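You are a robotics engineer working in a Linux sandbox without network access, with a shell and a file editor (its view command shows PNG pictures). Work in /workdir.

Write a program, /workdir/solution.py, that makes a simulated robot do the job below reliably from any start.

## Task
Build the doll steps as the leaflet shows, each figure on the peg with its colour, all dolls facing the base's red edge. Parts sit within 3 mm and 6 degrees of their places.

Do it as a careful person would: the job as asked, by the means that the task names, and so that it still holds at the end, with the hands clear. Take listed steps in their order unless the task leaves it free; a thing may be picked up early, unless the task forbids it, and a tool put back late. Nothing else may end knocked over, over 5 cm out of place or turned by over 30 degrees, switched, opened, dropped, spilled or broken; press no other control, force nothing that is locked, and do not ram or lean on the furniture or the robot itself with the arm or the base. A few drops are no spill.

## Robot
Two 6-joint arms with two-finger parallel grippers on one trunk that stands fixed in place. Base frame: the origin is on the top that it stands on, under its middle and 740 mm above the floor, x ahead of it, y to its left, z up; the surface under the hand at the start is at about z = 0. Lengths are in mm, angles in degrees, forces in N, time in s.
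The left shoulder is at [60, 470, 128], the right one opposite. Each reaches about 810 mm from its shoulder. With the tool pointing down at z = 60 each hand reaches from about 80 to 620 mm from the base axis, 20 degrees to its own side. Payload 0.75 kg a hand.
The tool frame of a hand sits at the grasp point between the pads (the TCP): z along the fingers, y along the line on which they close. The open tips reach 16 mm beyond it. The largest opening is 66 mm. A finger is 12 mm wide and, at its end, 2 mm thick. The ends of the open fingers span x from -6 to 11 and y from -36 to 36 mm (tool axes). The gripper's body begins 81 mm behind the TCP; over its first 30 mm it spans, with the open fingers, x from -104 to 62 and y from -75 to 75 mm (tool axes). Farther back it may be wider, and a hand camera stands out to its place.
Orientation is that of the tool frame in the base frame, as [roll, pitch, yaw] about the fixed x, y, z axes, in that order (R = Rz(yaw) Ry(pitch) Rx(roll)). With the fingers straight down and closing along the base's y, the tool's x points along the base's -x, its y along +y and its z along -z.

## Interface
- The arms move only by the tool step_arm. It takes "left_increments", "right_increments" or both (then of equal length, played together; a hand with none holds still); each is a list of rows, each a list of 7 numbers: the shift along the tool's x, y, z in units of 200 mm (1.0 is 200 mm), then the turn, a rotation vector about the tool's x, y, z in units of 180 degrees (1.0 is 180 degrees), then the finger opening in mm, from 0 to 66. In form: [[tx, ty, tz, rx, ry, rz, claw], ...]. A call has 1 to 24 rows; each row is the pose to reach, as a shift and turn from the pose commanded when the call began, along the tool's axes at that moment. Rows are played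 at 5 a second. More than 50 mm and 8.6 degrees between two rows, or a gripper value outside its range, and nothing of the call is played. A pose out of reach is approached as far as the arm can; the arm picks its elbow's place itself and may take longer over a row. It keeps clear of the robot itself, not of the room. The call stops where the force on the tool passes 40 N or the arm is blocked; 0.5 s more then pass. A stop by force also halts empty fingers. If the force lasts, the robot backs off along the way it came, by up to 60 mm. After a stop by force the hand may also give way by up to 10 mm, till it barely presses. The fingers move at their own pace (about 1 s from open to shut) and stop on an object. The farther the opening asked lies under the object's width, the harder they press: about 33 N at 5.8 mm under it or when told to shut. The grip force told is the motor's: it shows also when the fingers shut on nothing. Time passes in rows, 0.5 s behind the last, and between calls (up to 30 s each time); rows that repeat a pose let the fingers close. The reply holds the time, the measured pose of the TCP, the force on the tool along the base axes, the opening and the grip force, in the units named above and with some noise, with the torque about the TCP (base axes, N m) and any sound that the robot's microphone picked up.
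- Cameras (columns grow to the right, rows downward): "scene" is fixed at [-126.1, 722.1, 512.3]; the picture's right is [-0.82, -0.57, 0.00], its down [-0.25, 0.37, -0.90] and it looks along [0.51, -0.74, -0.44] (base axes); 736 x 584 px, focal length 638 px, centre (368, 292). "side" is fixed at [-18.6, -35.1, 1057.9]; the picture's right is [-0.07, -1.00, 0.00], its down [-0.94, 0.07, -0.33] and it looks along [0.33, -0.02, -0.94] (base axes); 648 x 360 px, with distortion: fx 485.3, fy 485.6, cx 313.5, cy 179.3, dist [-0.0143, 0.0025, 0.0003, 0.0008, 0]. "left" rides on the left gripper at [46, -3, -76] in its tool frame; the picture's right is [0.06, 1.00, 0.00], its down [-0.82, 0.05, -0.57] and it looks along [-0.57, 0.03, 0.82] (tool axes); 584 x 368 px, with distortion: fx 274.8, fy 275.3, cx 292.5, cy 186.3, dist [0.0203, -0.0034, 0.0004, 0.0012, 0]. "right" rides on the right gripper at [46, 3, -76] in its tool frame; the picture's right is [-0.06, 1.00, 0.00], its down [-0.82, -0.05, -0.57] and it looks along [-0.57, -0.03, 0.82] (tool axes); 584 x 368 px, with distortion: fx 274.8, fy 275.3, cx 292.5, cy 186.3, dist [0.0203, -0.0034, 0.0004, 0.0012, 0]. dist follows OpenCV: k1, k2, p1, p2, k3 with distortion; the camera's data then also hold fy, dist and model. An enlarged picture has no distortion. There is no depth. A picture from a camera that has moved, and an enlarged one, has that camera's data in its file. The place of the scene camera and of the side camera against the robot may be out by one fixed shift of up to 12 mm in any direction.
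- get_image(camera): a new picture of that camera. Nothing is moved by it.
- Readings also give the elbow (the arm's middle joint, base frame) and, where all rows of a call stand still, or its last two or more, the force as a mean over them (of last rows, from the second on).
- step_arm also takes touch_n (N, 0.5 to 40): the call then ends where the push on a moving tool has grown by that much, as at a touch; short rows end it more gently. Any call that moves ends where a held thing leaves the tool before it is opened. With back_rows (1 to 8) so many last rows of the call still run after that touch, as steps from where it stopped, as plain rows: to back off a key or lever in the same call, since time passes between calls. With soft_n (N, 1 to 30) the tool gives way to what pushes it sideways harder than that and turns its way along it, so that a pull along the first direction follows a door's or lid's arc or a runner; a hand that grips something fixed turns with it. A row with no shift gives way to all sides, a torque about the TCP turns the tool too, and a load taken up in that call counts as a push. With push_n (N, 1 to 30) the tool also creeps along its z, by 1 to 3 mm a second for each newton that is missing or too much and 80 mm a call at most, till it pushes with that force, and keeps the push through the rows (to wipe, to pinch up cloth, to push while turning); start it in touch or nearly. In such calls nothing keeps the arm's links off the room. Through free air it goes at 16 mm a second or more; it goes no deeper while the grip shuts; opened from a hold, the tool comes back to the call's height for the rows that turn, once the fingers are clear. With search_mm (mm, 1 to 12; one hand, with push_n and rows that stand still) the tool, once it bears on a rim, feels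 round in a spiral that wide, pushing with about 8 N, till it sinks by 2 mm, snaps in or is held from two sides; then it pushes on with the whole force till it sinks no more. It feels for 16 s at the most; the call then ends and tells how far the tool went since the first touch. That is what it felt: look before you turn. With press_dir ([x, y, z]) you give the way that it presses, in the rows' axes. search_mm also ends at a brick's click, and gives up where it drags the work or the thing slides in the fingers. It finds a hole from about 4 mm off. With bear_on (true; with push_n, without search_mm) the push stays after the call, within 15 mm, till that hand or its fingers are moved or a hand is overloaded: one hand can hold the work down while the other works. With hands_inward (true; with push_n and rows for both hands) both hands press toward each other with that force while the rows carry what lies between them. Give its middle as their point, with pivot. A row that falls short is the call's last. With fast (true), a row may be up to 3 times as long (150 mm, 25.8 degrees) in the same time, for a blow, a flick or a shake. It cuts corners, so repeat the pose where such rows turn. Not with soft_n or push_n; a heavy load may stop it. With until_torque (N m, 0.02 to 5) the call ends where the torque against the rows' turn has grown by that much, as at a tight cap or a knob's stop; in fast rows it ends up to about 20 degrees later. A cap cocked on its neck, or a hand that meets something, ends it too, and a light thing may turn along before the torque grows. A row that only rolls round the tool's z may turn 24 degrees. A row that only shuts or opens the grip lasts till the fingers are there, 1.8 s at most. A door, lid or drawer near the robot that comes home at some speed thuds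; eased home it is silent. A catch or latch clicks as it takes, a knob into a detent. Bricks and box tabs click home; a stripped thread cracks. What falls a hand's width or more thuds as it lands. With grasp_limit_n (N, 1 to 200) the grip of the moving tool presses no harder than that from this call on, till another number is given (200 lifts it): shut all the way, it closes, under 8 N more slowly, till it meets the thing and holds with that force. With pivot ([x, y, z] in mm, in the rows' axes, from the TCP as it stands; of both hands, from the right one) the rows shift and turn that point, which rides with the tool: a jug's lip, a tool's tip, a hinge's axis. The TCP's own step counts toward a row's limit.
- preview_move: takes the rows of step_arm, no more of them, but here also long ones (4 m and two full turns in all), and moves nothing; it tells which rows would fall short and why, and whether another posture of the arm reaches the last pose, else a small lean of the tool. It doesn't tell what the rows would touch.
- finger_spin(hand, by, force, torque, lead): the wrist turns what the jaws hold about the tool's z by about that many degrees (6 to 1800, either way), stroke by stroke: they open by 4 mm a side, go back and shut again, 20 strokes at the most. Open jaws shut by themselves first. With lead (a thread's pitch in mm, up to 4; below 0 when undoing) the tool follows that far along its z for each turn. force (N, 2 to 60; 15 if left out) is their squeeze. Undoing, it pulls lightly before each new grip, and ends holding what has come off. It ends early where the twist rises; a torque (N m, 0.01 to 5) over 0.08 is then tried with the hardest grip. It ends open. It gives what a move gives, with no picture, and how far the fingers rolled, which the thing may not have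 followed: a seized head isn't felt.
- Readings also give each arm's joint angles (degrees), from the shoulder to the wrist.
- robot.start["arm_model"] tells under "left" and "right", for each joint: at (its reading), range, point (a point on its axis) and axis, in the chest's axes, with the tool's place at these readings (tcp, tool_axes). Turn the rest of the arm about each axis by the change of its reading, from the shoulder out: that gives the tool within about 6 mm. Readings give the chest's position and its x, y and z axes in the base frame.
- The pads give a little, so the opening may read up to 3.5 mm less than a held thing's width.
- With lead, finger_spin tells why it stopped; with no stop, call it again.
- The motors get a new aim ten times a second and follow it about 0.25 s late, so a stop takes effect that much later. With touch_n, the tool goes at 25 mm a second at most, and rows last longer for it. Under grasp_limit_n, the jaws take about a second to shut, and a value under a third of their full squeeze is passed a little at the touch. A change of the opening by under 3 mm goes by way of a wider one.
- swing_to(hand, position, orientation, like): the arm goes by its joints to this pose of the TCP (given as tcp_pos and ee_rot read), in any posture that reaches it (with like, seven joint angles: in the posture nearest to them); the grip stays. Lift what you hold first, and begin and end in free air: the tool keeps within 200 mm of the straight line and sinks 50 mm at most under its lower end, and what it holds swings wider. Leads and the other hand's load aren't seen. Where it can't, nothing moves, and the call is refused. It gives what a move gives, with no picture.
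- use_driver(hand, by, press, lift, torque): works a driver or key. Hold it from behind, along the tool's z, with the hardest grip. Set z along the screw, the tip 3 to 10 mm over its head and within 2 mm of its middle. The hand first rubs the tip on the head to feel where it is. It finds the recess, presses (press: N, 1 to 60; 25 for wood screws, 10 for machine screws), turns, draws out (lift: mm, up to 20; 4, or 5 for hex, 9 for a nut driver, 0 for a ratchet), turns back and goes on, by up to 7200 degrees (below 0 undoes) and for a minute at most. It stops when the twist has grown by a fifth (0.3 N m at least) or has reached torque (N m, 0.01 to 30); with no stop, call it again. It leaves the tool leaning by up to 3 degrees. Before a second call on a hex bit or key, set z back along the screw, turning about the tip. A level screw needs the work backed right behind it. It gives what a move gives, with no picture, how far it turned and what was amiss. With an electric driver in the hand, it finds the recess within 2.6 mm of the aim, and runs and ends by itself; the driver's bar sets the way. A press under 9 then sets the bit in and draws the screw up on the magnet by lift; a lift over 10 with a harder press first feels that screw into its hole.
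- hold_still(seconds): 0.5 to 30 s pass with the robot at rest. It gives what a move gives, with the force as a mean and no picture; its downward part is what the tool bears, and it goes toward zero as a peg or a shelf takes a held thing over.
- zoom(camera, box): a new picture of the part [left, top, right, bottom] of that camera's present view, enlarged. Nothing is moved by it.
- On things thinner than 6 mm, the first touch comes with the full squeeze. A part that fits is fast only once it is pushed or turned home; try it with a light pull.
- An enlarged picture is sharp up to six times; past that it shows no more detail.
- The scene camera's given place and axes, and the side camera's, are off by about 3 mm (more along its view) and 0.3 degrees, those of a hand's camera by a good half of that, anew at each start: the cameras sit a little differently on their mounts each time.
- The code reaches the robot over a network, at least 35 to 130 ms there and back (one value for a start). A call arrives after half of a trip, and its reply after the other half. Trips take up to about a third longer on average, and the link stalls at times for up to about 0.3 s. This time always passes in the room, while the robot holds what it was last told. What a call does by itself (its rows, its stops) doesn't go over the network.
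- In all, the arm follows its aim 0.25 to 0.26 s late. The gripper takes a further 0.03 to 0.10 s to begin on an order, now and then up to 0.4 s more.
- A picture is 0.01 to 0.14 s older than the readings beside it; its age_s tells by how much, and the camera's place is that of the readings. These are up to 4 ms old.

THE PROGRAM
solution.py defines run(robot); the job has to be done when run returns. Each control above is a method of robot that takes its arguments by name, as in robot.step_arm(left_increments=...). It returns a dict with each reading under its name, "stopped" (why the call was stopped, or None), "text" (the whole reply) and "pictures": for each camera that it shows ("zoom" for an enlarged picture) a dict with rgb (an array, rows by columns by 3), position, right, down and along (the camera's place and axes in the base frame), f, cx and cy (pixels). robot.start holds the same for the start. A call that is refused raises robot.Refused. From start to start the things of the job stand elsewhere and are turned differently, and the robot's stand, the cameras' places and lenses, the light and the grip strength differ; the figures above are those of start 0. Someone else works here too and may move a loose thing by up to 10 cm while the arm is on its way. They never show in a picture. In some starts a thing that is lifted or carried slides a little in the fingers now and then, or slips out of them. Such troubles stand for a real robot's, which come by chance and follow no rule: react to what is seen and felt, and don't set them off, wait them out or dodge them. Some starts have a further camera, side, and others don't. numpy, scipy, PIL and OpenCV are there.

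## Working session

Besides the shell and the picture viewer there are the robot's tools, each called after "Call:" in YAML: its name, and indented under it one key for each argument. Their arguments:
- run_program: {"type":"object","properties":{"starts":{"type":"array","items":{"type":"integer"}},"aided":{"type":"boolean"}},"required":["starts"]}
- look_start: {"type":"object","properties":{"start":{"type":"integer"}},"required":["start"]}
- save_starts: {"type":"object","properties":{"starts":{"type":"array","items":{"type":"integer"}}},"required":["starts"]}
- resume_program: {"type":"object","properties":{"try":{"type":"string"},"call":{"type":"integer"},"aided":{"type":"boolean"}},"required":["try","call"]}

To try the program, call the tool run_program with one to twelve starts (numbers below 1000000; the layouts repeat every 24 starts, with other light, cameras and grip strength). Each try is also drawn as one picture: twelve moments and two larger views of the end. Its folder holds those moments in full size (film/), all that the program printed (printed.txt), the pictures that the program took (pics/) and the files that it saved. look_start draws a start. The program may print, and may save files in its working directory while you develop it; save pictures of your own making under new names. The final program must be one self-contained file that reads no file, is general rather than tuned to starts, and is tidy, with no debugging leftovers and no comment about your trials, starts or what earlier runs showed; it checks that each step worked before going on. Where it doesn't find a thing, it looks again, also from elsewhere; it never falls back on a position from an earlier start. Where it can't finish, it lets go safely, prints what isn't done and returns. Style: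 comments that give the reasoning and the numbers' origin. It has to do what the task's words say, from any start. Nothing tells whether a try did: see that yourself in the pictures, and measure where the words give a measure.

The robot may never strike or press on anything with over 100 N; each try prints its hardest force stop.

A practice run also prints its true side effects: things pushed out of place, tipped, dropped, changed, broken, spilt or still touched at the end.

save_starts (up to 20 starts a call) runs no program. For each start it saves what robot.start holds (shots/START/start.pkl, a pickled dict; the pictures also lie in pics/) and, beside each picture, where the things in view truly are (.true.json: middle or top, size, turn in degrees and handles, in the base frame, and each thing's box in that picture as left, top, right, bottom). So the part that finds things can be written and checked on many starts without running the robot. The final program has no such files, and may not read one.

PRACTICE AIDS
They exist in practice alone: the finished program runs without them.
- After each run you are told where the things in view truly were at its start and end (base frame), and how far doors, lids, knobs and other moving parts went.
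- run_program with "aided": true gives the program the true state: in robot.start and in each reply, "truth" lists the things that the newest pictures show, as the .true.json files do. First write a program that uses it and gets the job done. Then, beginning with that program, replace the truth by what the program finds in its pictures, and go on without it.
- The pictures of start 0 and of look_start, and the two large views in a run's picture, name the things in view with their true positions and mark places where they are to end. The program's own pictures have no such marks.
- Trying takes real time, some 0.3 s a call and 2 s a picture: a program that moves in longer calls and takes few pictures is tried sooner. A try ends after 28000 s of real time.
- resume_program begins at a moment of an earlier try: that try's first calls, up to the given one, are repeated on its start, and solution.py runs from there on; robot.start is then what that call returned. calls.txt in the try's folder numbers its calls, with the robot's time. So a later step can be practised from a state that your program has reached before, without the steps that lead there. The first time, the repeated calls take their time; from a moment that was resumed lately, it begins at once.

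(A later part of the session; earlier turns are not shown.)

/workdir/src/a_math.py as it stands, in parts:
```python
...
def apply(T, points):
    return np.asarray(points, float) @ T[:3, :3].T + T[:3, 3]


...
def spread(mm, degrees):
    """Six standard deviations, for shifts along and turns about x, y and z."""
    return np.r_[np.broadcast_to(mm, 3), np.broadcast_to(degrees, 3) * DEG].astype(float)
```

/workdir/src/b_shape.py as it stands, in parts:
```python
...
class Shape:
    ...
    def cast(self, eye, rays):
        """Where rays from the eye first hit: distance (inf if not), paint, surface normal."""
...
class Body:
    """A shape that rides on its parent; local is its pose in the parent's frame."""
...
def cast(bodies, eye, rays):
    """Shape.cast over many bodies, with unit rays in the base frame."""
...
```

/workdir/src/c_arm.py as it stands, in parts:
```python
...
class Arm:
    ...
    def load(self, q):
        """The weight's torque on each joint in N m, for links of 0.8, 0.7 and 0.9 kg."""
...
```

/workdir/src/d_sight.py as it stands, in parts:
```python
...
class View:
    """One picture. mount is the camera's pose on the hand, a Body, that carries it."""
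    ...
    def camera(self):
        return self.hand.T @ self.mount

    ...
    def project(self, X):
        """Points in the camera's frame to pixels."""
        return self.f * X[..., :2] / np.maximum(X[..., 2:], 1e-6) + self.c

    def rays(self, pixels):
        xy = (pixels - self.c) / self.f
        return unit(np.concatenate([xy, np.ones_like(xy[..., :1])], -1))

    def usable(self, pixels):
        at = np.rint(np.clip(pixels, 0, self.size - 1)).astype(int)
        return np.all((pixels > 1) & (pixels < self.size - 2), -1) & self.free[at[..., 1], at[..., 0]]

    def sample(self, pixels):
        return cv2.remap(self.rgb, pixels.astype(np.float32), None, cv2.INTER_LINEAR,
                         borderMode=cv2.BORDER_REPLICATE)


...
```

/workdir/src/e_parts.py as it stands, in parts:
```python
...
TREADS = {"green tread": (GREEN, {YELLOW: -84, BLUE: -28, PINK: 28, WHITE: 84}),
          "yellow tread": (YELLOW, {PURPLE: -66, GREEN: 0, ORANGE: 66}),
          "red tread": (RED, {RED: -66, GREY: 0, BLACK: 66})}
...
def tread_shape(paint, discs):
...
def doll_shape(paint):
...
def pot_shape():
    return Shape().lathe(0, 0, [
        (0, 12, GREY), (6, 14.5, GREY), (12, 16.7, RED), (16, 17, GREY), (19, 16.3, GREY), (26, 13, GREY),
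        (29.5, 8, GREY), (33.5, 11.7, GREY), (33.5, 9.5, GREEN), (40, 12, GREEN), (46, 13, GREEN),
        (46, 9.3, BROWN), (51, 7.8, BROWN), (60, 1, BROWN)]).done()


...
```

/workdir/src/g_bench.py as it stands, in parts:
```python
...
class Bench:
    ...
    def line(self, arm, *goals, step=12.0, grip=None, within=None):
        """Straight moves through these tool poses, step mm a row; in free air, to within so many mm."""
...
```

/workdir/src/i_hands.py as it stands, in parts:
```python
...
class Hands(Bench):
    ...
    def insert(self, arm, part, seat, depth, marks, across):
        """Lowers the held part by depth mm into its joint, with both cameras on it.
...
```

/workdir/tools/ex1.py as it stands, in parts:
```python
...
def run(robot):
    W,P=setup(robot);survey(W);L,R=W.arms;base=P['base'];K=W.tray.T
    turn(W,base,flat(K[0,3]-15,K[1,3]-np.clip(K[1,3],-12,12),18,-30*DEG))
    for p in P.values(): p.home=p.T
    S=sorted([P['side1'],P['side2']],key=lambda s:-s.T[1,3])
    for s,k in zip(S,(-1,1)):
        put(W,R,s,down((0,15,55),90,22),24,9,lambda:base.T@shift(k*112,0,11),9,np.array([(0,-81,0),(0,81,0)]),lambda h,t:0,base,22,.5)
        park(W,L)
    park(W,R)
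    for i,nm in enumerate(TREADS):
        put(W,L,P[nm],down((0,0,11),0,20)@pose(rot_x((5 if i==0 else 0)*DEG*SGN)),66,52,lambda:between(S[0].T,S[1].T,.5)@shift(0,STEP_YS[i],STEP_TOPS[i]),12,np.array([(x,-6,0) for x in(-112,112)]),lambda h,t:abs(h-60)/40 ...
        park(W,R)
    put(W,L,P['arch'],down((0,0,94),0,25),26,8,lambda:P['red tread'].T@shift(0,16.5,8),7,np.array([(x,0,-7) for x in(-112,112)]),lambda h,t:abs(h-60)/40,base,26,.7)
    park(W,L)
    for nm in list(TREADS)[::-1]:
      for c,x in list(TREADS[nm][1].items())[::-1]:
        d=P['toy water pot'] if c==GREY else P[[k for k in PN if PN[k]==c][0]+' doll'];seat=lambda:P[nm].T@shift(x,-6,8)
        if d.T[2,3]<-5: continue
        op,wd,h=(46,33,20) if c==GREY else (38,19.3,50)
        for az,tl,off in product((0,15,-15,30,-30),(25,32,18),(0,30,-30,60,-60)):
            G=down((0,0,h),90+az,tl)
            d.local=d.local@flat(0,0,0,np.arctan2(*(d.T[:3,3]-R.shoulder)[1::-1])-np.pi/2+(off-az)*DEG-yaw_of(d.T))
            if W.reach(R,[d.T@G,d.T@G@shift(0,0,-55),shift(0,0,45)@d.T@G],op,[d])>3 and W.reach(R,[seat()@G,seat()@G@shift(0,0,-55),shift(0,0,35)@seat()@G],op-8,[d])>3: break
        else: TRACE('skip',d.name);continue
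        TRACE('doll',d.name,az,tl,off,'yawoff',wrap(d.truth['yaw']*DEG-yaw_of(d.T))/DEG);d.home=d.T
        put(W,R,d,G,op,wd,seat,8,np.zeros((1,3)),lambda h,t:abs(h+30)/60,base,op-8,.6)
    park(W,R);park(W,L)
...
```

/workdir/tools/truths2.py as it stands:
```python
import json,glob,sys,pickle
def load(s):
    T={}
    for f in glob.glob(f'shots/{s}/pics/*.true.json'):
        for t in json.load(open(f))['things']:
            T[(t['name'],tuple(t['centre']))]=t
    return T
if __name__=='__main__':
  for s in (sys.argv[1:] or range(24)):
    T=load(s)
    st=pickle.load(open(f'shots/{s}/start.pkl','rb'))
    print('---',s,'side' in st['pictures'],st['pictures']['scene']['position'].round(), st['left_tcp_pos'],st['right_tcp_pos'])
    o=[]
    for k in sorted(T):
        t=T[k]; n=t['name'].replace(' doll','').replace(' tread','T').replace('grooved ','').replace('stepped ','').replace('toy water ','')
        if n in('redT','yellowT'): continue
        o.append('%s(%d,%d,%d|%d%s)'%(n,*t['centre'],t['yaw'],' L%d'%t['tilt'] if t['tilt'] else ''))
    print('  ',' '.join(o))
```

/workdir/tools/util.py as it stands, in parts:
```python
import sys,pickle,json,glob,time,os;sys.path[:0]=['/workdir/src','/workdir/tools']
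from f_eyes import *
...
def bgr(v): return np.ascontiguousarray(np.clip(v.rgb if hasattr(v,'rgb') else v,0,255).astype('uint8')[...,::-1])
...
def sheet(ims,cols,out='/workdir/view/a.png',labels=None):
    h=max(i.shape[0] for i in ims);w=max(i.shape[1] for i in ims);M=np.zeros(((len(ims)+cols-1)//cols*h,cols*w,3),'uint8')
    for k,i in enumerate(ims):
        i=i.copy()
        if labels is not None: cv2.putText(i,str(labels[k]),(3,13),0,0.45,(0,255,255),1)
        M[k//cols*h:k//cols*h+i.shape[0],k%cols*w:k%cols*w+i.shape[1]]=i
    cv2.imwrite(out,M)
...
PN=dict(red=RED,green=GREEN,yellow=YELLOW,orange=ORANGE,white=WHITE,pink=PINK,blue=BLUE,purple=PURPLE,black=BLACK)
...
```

View /workdir/runs/014_start46/film.png

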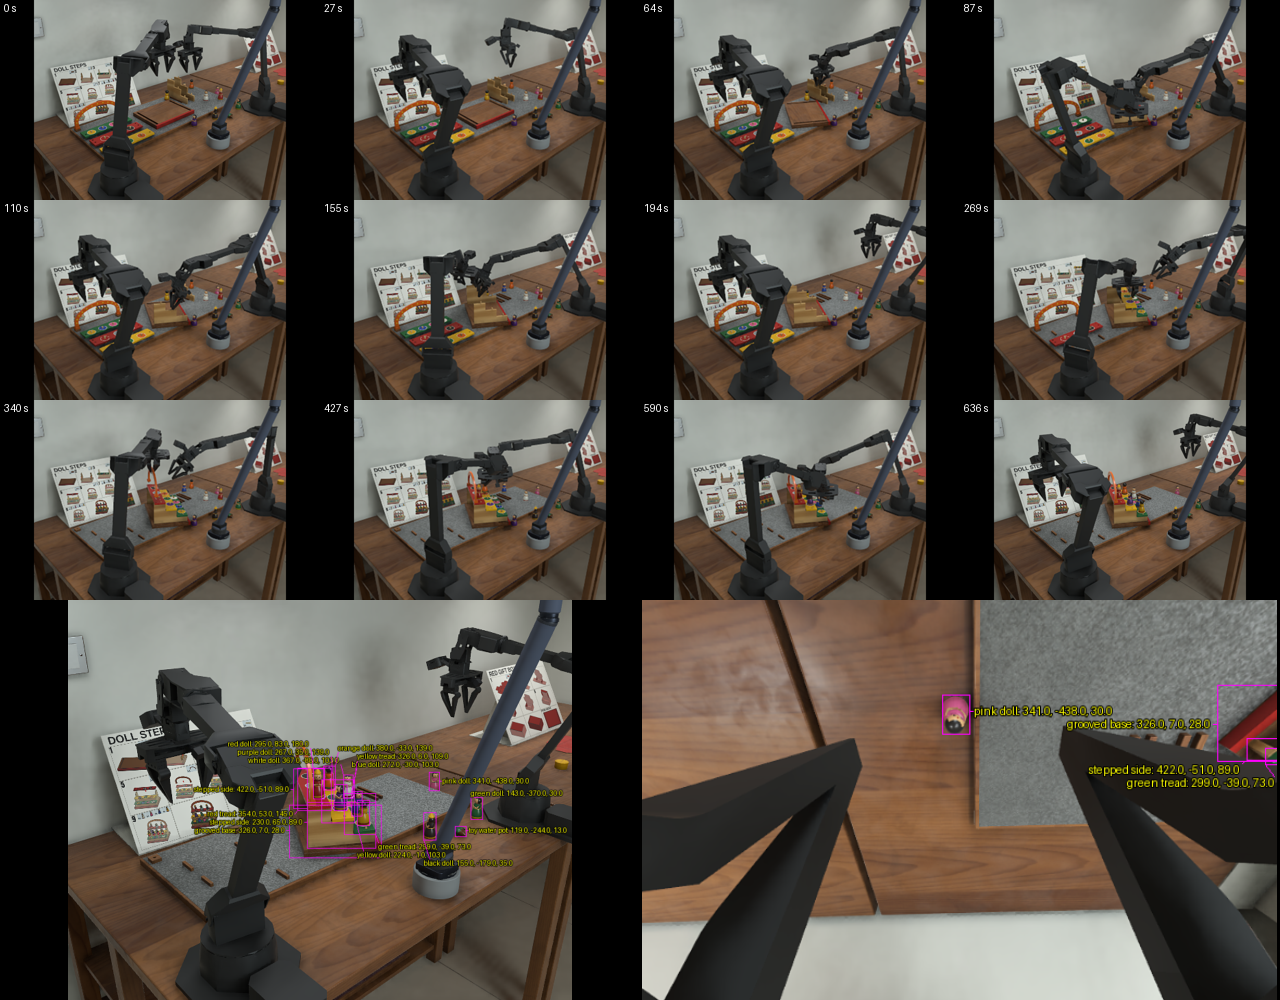

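```bash
cd /workdir; export OMP_NUM_THREADS=1; for s in 14 22 46; do grep -B1 "TROUBLE" runs/014_start$s/trace.txt | grep fit | cut -c1-200 | awk '{print $3,$5,$6,$NF}' | tr '\n' ';'; echo; done; cat >> tools/util.py <<'E'
def records(f):
    with open(f,'rb') as h:
        while True:
            try: yield pickle.load(h)
            except EOFError: return
def kept(run,want=None):
    "number, views, poses, held of each fit in a run"
    for n,vs,T,held in records(f'/workdir/runs/{run}/keep.pkl'):
        if want is not None and n not in want: continue
        V=[]
        for name,png,gain,f,c,cam,free,hand,width in vs:
            v=View(dict(rgb=cv2.imdecode(png,1)*gain,f=f,cx=c[0]+.5,cy=c[1]+.5),Body(name,None,hand),inv(hand)@cam);v.free=cv2.imdecode(free,0)>0;v.name=name;v.width=width;V.append(v)
        yield n,V,T,held
def shape_of(k):
    return (pot_shape() if 'pot' in k else doll_shape(PN[k.split()[0]]) if 'doll' in k else tread_shape(*TREADS[k]) if 'tread' in k else globals()[k.rstrip('12').split()[-1]+'_shape']())
E
cat > tools/show.py <<'E'
"show.py cols scale run:n,n,n ..."
import sys;sys.path.insert(0,'/workdir/tools')
from util import *
ims=[];lab=[];sc=float(sys.argv[2])
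for a in sys.argv[3:]:
    r,ns=a.split(':');r=r.replace('_','_start') if 'start' not in r else r
    for n in ns.split(','):
        I=cv2.imread(f'/workdir/runs/{r}/fits/{int(n):04d}.jpg')
        for k in range(0,len(I),372): ims.append(cv2.resize(I[k:k+372],None,fx=sc,fy=sc,interpolation=cv2.INTER_AREA));lab.append(r.replace('start','')+' #'+n)
sheet(ims,int(sys.argv[1]),labels=lab)
E
```

```text
#82 0.59 tray:54/0.85 orange_doll:113/0.54;#86 0.57 tray:53/0.85 orange_doll:110/0.51;
#64 0.74 tray:156/0.88 black_doll:86/0.45;#67 0.75 tray:155/0.87 black_doll:88/0.42;#89 0.65 tray:124/0.65 purple_doll:115/0.45;#93 0.63 tray:124/0.69 purple_doll:112/0.44;#106 0.67 tray:100/0.89 pink_doll:113/0.53;#109 0.75 tray:126/0.93 pink_doll:75/0.55;
#74 0.74 tray:159/0.77 black_doll:86/0.48;#77 0.74 tray:151/0.76 black_doll:88/0.47;#116 0.63 tray:100/0.86 pink_doll:114/0.48;#119 0.73 tray:124/0.90 pink_doll:75/0.55;
```

```bash
cd /workdir; export OMP_NUM_THREADS=1; grep -n "doll black\|doll pink\|doll red" runs/014_start46/trace.txt; python3 tools/show.py 3 1 014_14:82 014_22:64,89,106 014_46:80,81,83,84
```

```text
332: 533 doll black doll 0 25 0 yawoff 124.91
343: 546 doll red doll 0 25 0 yawoff -95.86
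507: 807 doll pink doll 0 25 0 yawoff -32.13
```

View /workdir/view/a.png

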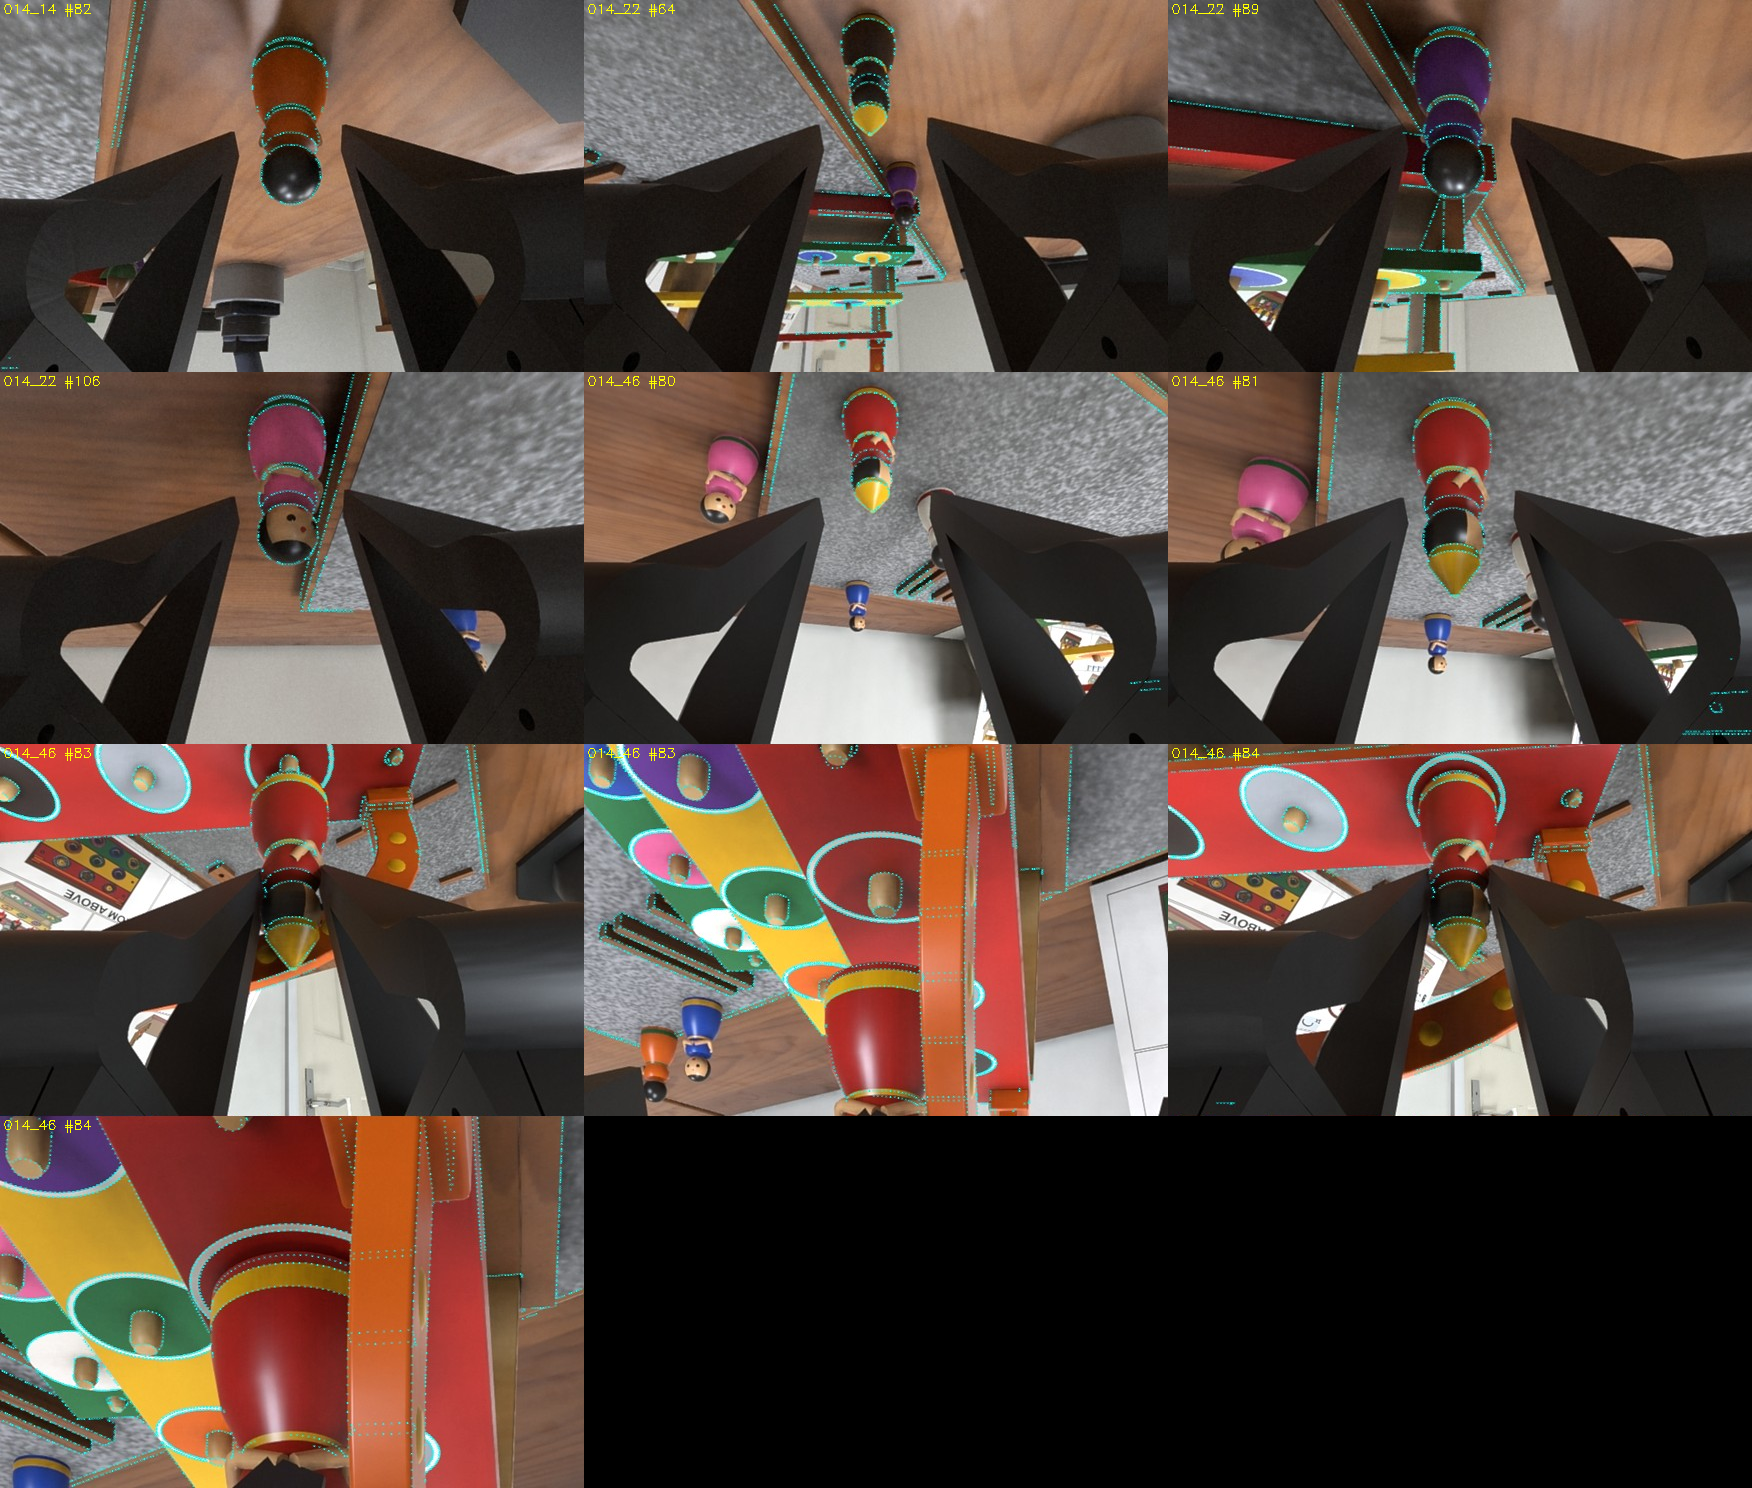

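```bash
cd /workdir; export OMP_NUM_THREADS=1; cat tools/col3.py; python3 tools/truths2.py 5 6 9 10 12 13 18 19 20 21 23 | grep -o "base([^)]*)\|greenT([^)]*)\|[a-z]*([^)]*L[0-9]*)" | tr '\n' ' '; echo; python3 tools/truths2.py 0 1 2 3 4 7 8 11 14 15 16 17 22 | grep -o "base([^)]*)\|[a-z]*([^)]*L[0-9]*)" | tr '\n' ' '; python3 - <<'E'
import sys;sys.path.insert(0,'tools')
from util import *
# felt level per picture through a run: is there auto exposure?
for run in ('014_start14','014_start46'):
  out=[]
  for n,V,T,held in kept(run,range(1,200,5)):
    B=[Body(k,shape_of(k),T[k]) for k in T if 'doll' not in k and 'pot' not in k]
    for v in V[:1]:
        px=np.random.rand(2000,2)*v.size;px=px[v.usable(px)];c=v.camera;p=cast(B,c[:3,3],v.rays(px)@c[:3,:3].T)[1]
        if (p==FELT).sum()>30: out.append('%s%s/%d'%(v.name[0],np.median(v.sample(px[p==FELT][None])[0],0).astype(int).tolist(),v.rgb.mean()))
  print(' '.join(out).replace(', ',','))
E
```

```text
from util import *
names='NOTHING WOOD PALE FELT RED GREEN YELLOW ORANGE WHITE PINK BLUE PURPLE BLACK GREY SKIN BROWN HEAD HOLE'.split()
D=np.load('/workdir/view/colours2.npy');ims=[];lab=[]
for p,isd in [(0,0),(1,0),(2,0),(3,0),(4,0)]+[(p,1) for p in range(4,17) if p!=14]+[(7,0)]:
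    X=D[(D[:,2]==p)&(D[:,3]==isd),4:];X=X[np.random.permutation(len(X))[:4000]]
    I=np.full((200,440,3),90,'uint8');l=np.log(X+12)
    u=l[:,0]-l[:,1];v=l[:,1]-l[:,2];L=l.mean(1)
    for k in np.arange(-1,2.1,.5):
        cv2.line(I,(int(70+k*80),0),(int(70+k*80),200),(70,70,70));cv2.line(I,(0,int(130-k*80)),(220,int(130-k*80)),(70,70,70))
    cv2.circle(I,(70,130),2,(255,255,255))
    c=np.clip(X[:,::-1]*1.3,0,255)
    I[np.clip(130-v*80,0,199).astype(int),np.clip(70+u*80,0,219).astype(int)]=c
    I[np.clip(200-(L-2.6)*60,0,199).astype(int),np.clip(240+np.hypot(u,v)*110,220,439).astype(int)]=c
    ims.append(I);lab.append(names[p]+str(isd))
sheet(ims,3,labels=lab)
greenT(395,293,35|-90) base(205,-23,28|175) greenT(395,293,35|-90) base(280,-5,28|88) greenT(395,293,35|-90) base(415,-1,28|-103) yellow(142,-125,12|129 L98) greenT(385,334,35|-89) base(341,49,28|6) orange(562,-31,12|-107 L98) greenT(383,278,35|-89) base(270,-20,28|90) purple(571,-346,12|88 L98) blue(329,-552,12|163 L98) greenT(395,243,35|-90) base(347,-62,28|89) greenT(414,273,35|-90) base(320,-12,28|180) yellow(216,-468,12|-100 L98) greenT(395,293,35|-90) base(257,20,28|-16) greenT(398,286,35|-89) base(270,-6,28|168) yellow(149,-240,12|-80 L99) greenT(403,302,35|-91) base(257,-27,28|-177) orange(127,-295,12|56 L98) white(168,-336,21|135 L75) greenT(392,299,35|-89) base(255,33,28|-164) white(575,-271,12|-103 L98) 
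green(157,-197,12|64 L98) base(342,3,28|-90) pot(124,-231,13|-96 L104) base(335,-14,28|-88) orange(146,-168,12|97 L98) base(342,64,28|-91) pink(146,-49,12|75 L98) blue(431,-487,12|175 L98) base(335,8,28|-90) base(329,48,28|-90) orange(127,111,12|-89 L98) white(133,35,12|-107 L98) base(329,-2,28|-90) red(263,-504,11|153 L98) blue(280,-460,12|-162 L98) green(140,-26,12|-68 L98) base(330,27,28|-90) purple(569,-11,12|78 L98) base(329,48,28|-90) base(329,-2,28|-90) yellow(233,-438,25|-172 L66) base(329,-2,28|-90) yellow(406,-485,12|-163 L98) base(342,-19,28|-92) pink(560,-331,12|-58 L98) pot(168,-355,13|147 L104) blue(360,-443,12|-171 L98) base(335,40,28|-90) base(334,13,28|-91) pot(119,-244,13|-82 L104) l[113,101,88]/105 r[114,116,116]/89 r[68,66,65]/64 r[106,105,106]/76 r[78,76,73]/65 r[102,100,100]/78 l[102,102,103]/110 l[129,130,133]/102 l[75,76,76]/91 l[161,163,167]/117 l[149,152,155]/118 l[157,157,160]/119 l[144,145,148]/115 r[112,112,112]/81 r[143,139,142]/76 r[121,117,116]/75 r[124,125,127]/84 r[126,127,127]/82 r[105,105,105]/67 r[116,115,114]/81 r[118,119,119]/74 r[116,116,117]/82 r[131,130,132]/68 r[117,118,119]/75
l[92,89,83]/98 r[122,122,123]/93 r[79,78,77]/84 r[103,100,100]/78 r[90,89,88]/71 r[110,108,103]/85 r[88,88,85]/75 r[91,91,88]/75 l[76,77,77]/75 l[107,108,111]/87 l[74,70,69]/95 l[142,144,148]/109 l[125,125,129]/104 l[135,135,138]/109 l[124,125,127]/100 r[139,140,140]/97 r[123,119,118]/89 r[112,101,86]/84 r[127,109,107]/82 r[111,107,107]/91 r[117,112,110]/77 r[118,118,118]/91 r[120,118,105]/80 r[116,117,117]/82 r[125,126,127]/93 r[91,90,82]/80
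```

```bash
cd /workdir; export OMP_NUM_THREADS=1; grep -E "inhand" -B1 runs/014_start46/trace.txt | grep fit | cut -c1-60 | head -7; python3 - <<'E'
import sys;sys.path.insert(0,'tools')
from util import *
ims=[]
xs=np.arange(-440,-150,.5);ys=np.arange(190,-150,-.5);X,Y=np.meshgrid(xs,ys);P=np.c_[X.ravel(),Y.ravel(),np.full(X.size,27.)]
best=[]
for run in('014_start46','014_start14'):
  for n,V,T,held in kept(run):
    if np.linalg.norm(T['yellow tread'][:2,3]-T['base'][:2,3])>50: continue
    for v in V:
        C=apply(inv(v.camera)@T['tray'],P);px=v.project(C);ok=v.usable(px)&(C[:,2]>0)
        I=v.sample(px.reshape(*X.shape,2))*ok.reshape(X.shape)[...,None]
        best.append((ok.mean()*(-v.camera[2,2])/np.linalg.norm(C.mean(0)),n,I))
best.sort(key=lambda b:-b[0])
for _,n,I in best[:3]:
    I=bgr(I)
    for x in range(-420,-150,50): cv2.putText(I,str(x),(int((x+440)*2)-15,670),0,.4,(0,255,255));cv2.line(I,(int((x+440)*2),0),(int((x+440)*2),660),(0,255,255))
    for y in (66,-18,-102): cv2.line(I,(0,int((190-y)*2)),(580,int((190-y)*2)),(255,255,0))
    ims.append(I)
sheet(ims,3,labels=[b[1] for b in best[:3]])
# heights of the sides
for run in('014_start46','014_start14','014_start22'):
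  out=[]
  for n,V,T,held in kept(run,range(5,32)):
    if held: continue
    B={k:Body(k,shape_of(k),T[k]) for k in T if 'doll' not in k and 'pot' not in k}
    tr=[B[k] for k in('tray','base','side1','side2')]
    for k,y in (('base',0),('side1',0),('side2',0)): pass
    r=fit(V,{**{v.hand:np.diag(spread(2,.5)) for v in V},**{b:np.diag(spread(1.5,.5)) for b in tr[1:]}},tr,list(B.values()))
    out.append((n,[(round(b.T[2,3],1)) for b in tr[1:] if r.seen[b]>80],[r.seen[b]>80 for b in tr[1:]]))
  print(' '.join('%d:%s%s'%(n,''.join('b12'[i] for i in range(3) if m[i]),[float(x) for x in z]) for n,z,m in out))
E
```

```text
  92 fit #18 r 0.76 tray:137/0.78 base:9/1.00 side1:85/0.88 
 174 fit #27 r 0.84 tray:197/0.86 side2:80/0.91
 308 fit #42 l 0.93 tray:102/0.86 base:109/0.70 side2:48/0.9
 379 fit #51 l 0.87 base:72/0.64 side1:56/0.77 side2:7/0.86 
 444 fit #60 l 0.79 tray:38/0.63 base:136/0.57 side1:53/0.85
 496 fit #68 l 0.80 tray:92/0.80 base:8/1.00 arch:46/0.93
 558 fit #82 r 0.83 tray:72/0.99 red_doll:116/0.81
5:b2[19.0, 18.6] 6:b[18.4] 7:[] 8:b[19.4] 9:b2[18.1, 18.3] 10:b[18.1] 15:b[18.9] 16:1[17.9] 17:1[17.6] 24:b1[17.8, 29.9] 25:2[17.8] 26:2[17.5]
5:b12[19.2, 18.9, 18.9] 6:b[18.6] 7:[] 8:b[19.5] 9:b[18.3] 10:b[18.0] 15:b[18.9] 16:12[18.3, 17.7] 17:1[18.1] 22:b1[18.4, 29.7] 23:2[18.0] 24:2[18.0] 30:b2[18.8, 31.0] 31:b[17.5]
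5:b12[19.2, 18.8, 18.9] 6:b[18.3] 7:[] 8:b[19.4] 9:b2[18.1, 18.1] 10:b[17.7] 15:b[19.0] 16:12[18.0, 17.7] 17:1[17.8] 22:b1[18.3, 29.9] 23:2[17.9] 24:2[17.8] 29:b2[18.3, 30.4] 30:b[17.4] 31:[]
```

View /workdir/view/a.png

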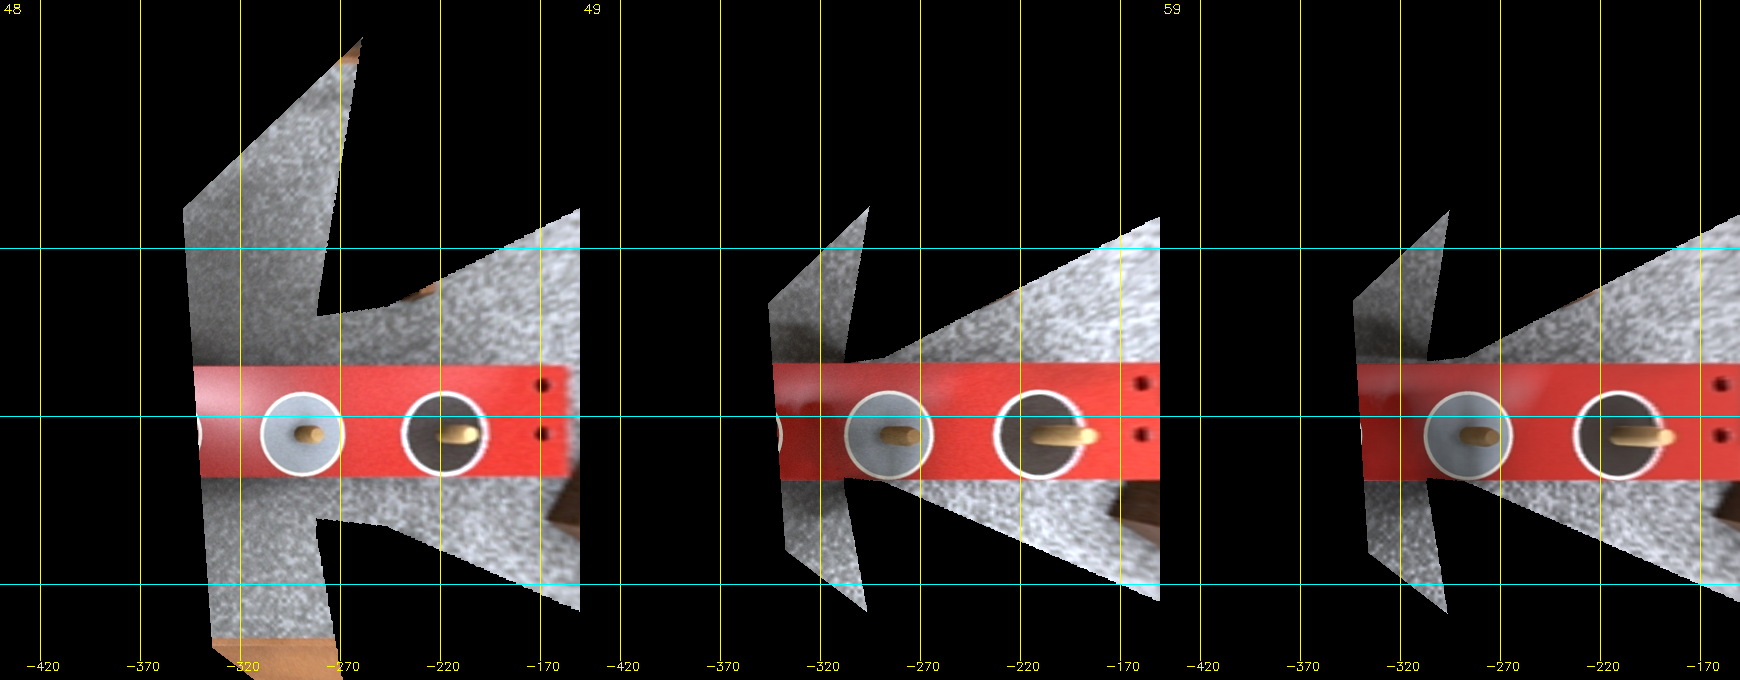

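```bash
cd /workdir; export OMP_NUM_THREADS=1; python3 - <<'E'
import sys;sys.path.insert(0,'tools')
from util import *
ims=[]
xs=np.arange(-440,-150,.5);ys=np.arange(190,-150,-.5);X,Y=np.meshgrid(xs,ys);P=np.c_[X.ravel(),Y.ravel(),np.full(X.size,27.)]
best=[]
for run in('014_start46','014_start14','014_start22'):
  for n,V,T,held in kept(run,range(30,100)):
    if np.linalg.norm(T['red tread'][:2,3]-T['base'][:2,3])>80: continue
    for v in V:
        C=apply(inv(v.camera)@T['tray'],P[::37]);px=v.project(C);ok=v.usable(px)&(C[:,2]>0)
        best.append((ok.mean()/np.linalg.norm(C.mean(0))**2,n,v,T['tray']))
best.sort(key=lambda b:-b[0])
for _,n,v,T in best[:9:3]:
    C=apply(inv(v.camera)@T,P);px=v.project(C);ok=v.usable(px)&(C[:,2]>0)
    I=bgr(v.sample(px.reshape(*X.shape,2))*ok.reshape(X.shape)[...,None])
    for x in range(-420,-150,50): cv2.putText(I,str(x),(int((x+440)*2)-15,670),0,.4,(0,255,255));cv2.line(I,(int((x+440)*2),0),(int((x+440)*2),660),(0,255,255))
    for y in (66,-18,-102): cv2.line(I,(0,int((190-y)*2)),(580,int((190-y)*2)),(255,255,0))
    ims.append(I)
sheet(ims,3,labels=[b[1] for b in best[:9:3]])
E
```

```text
(no output)
```

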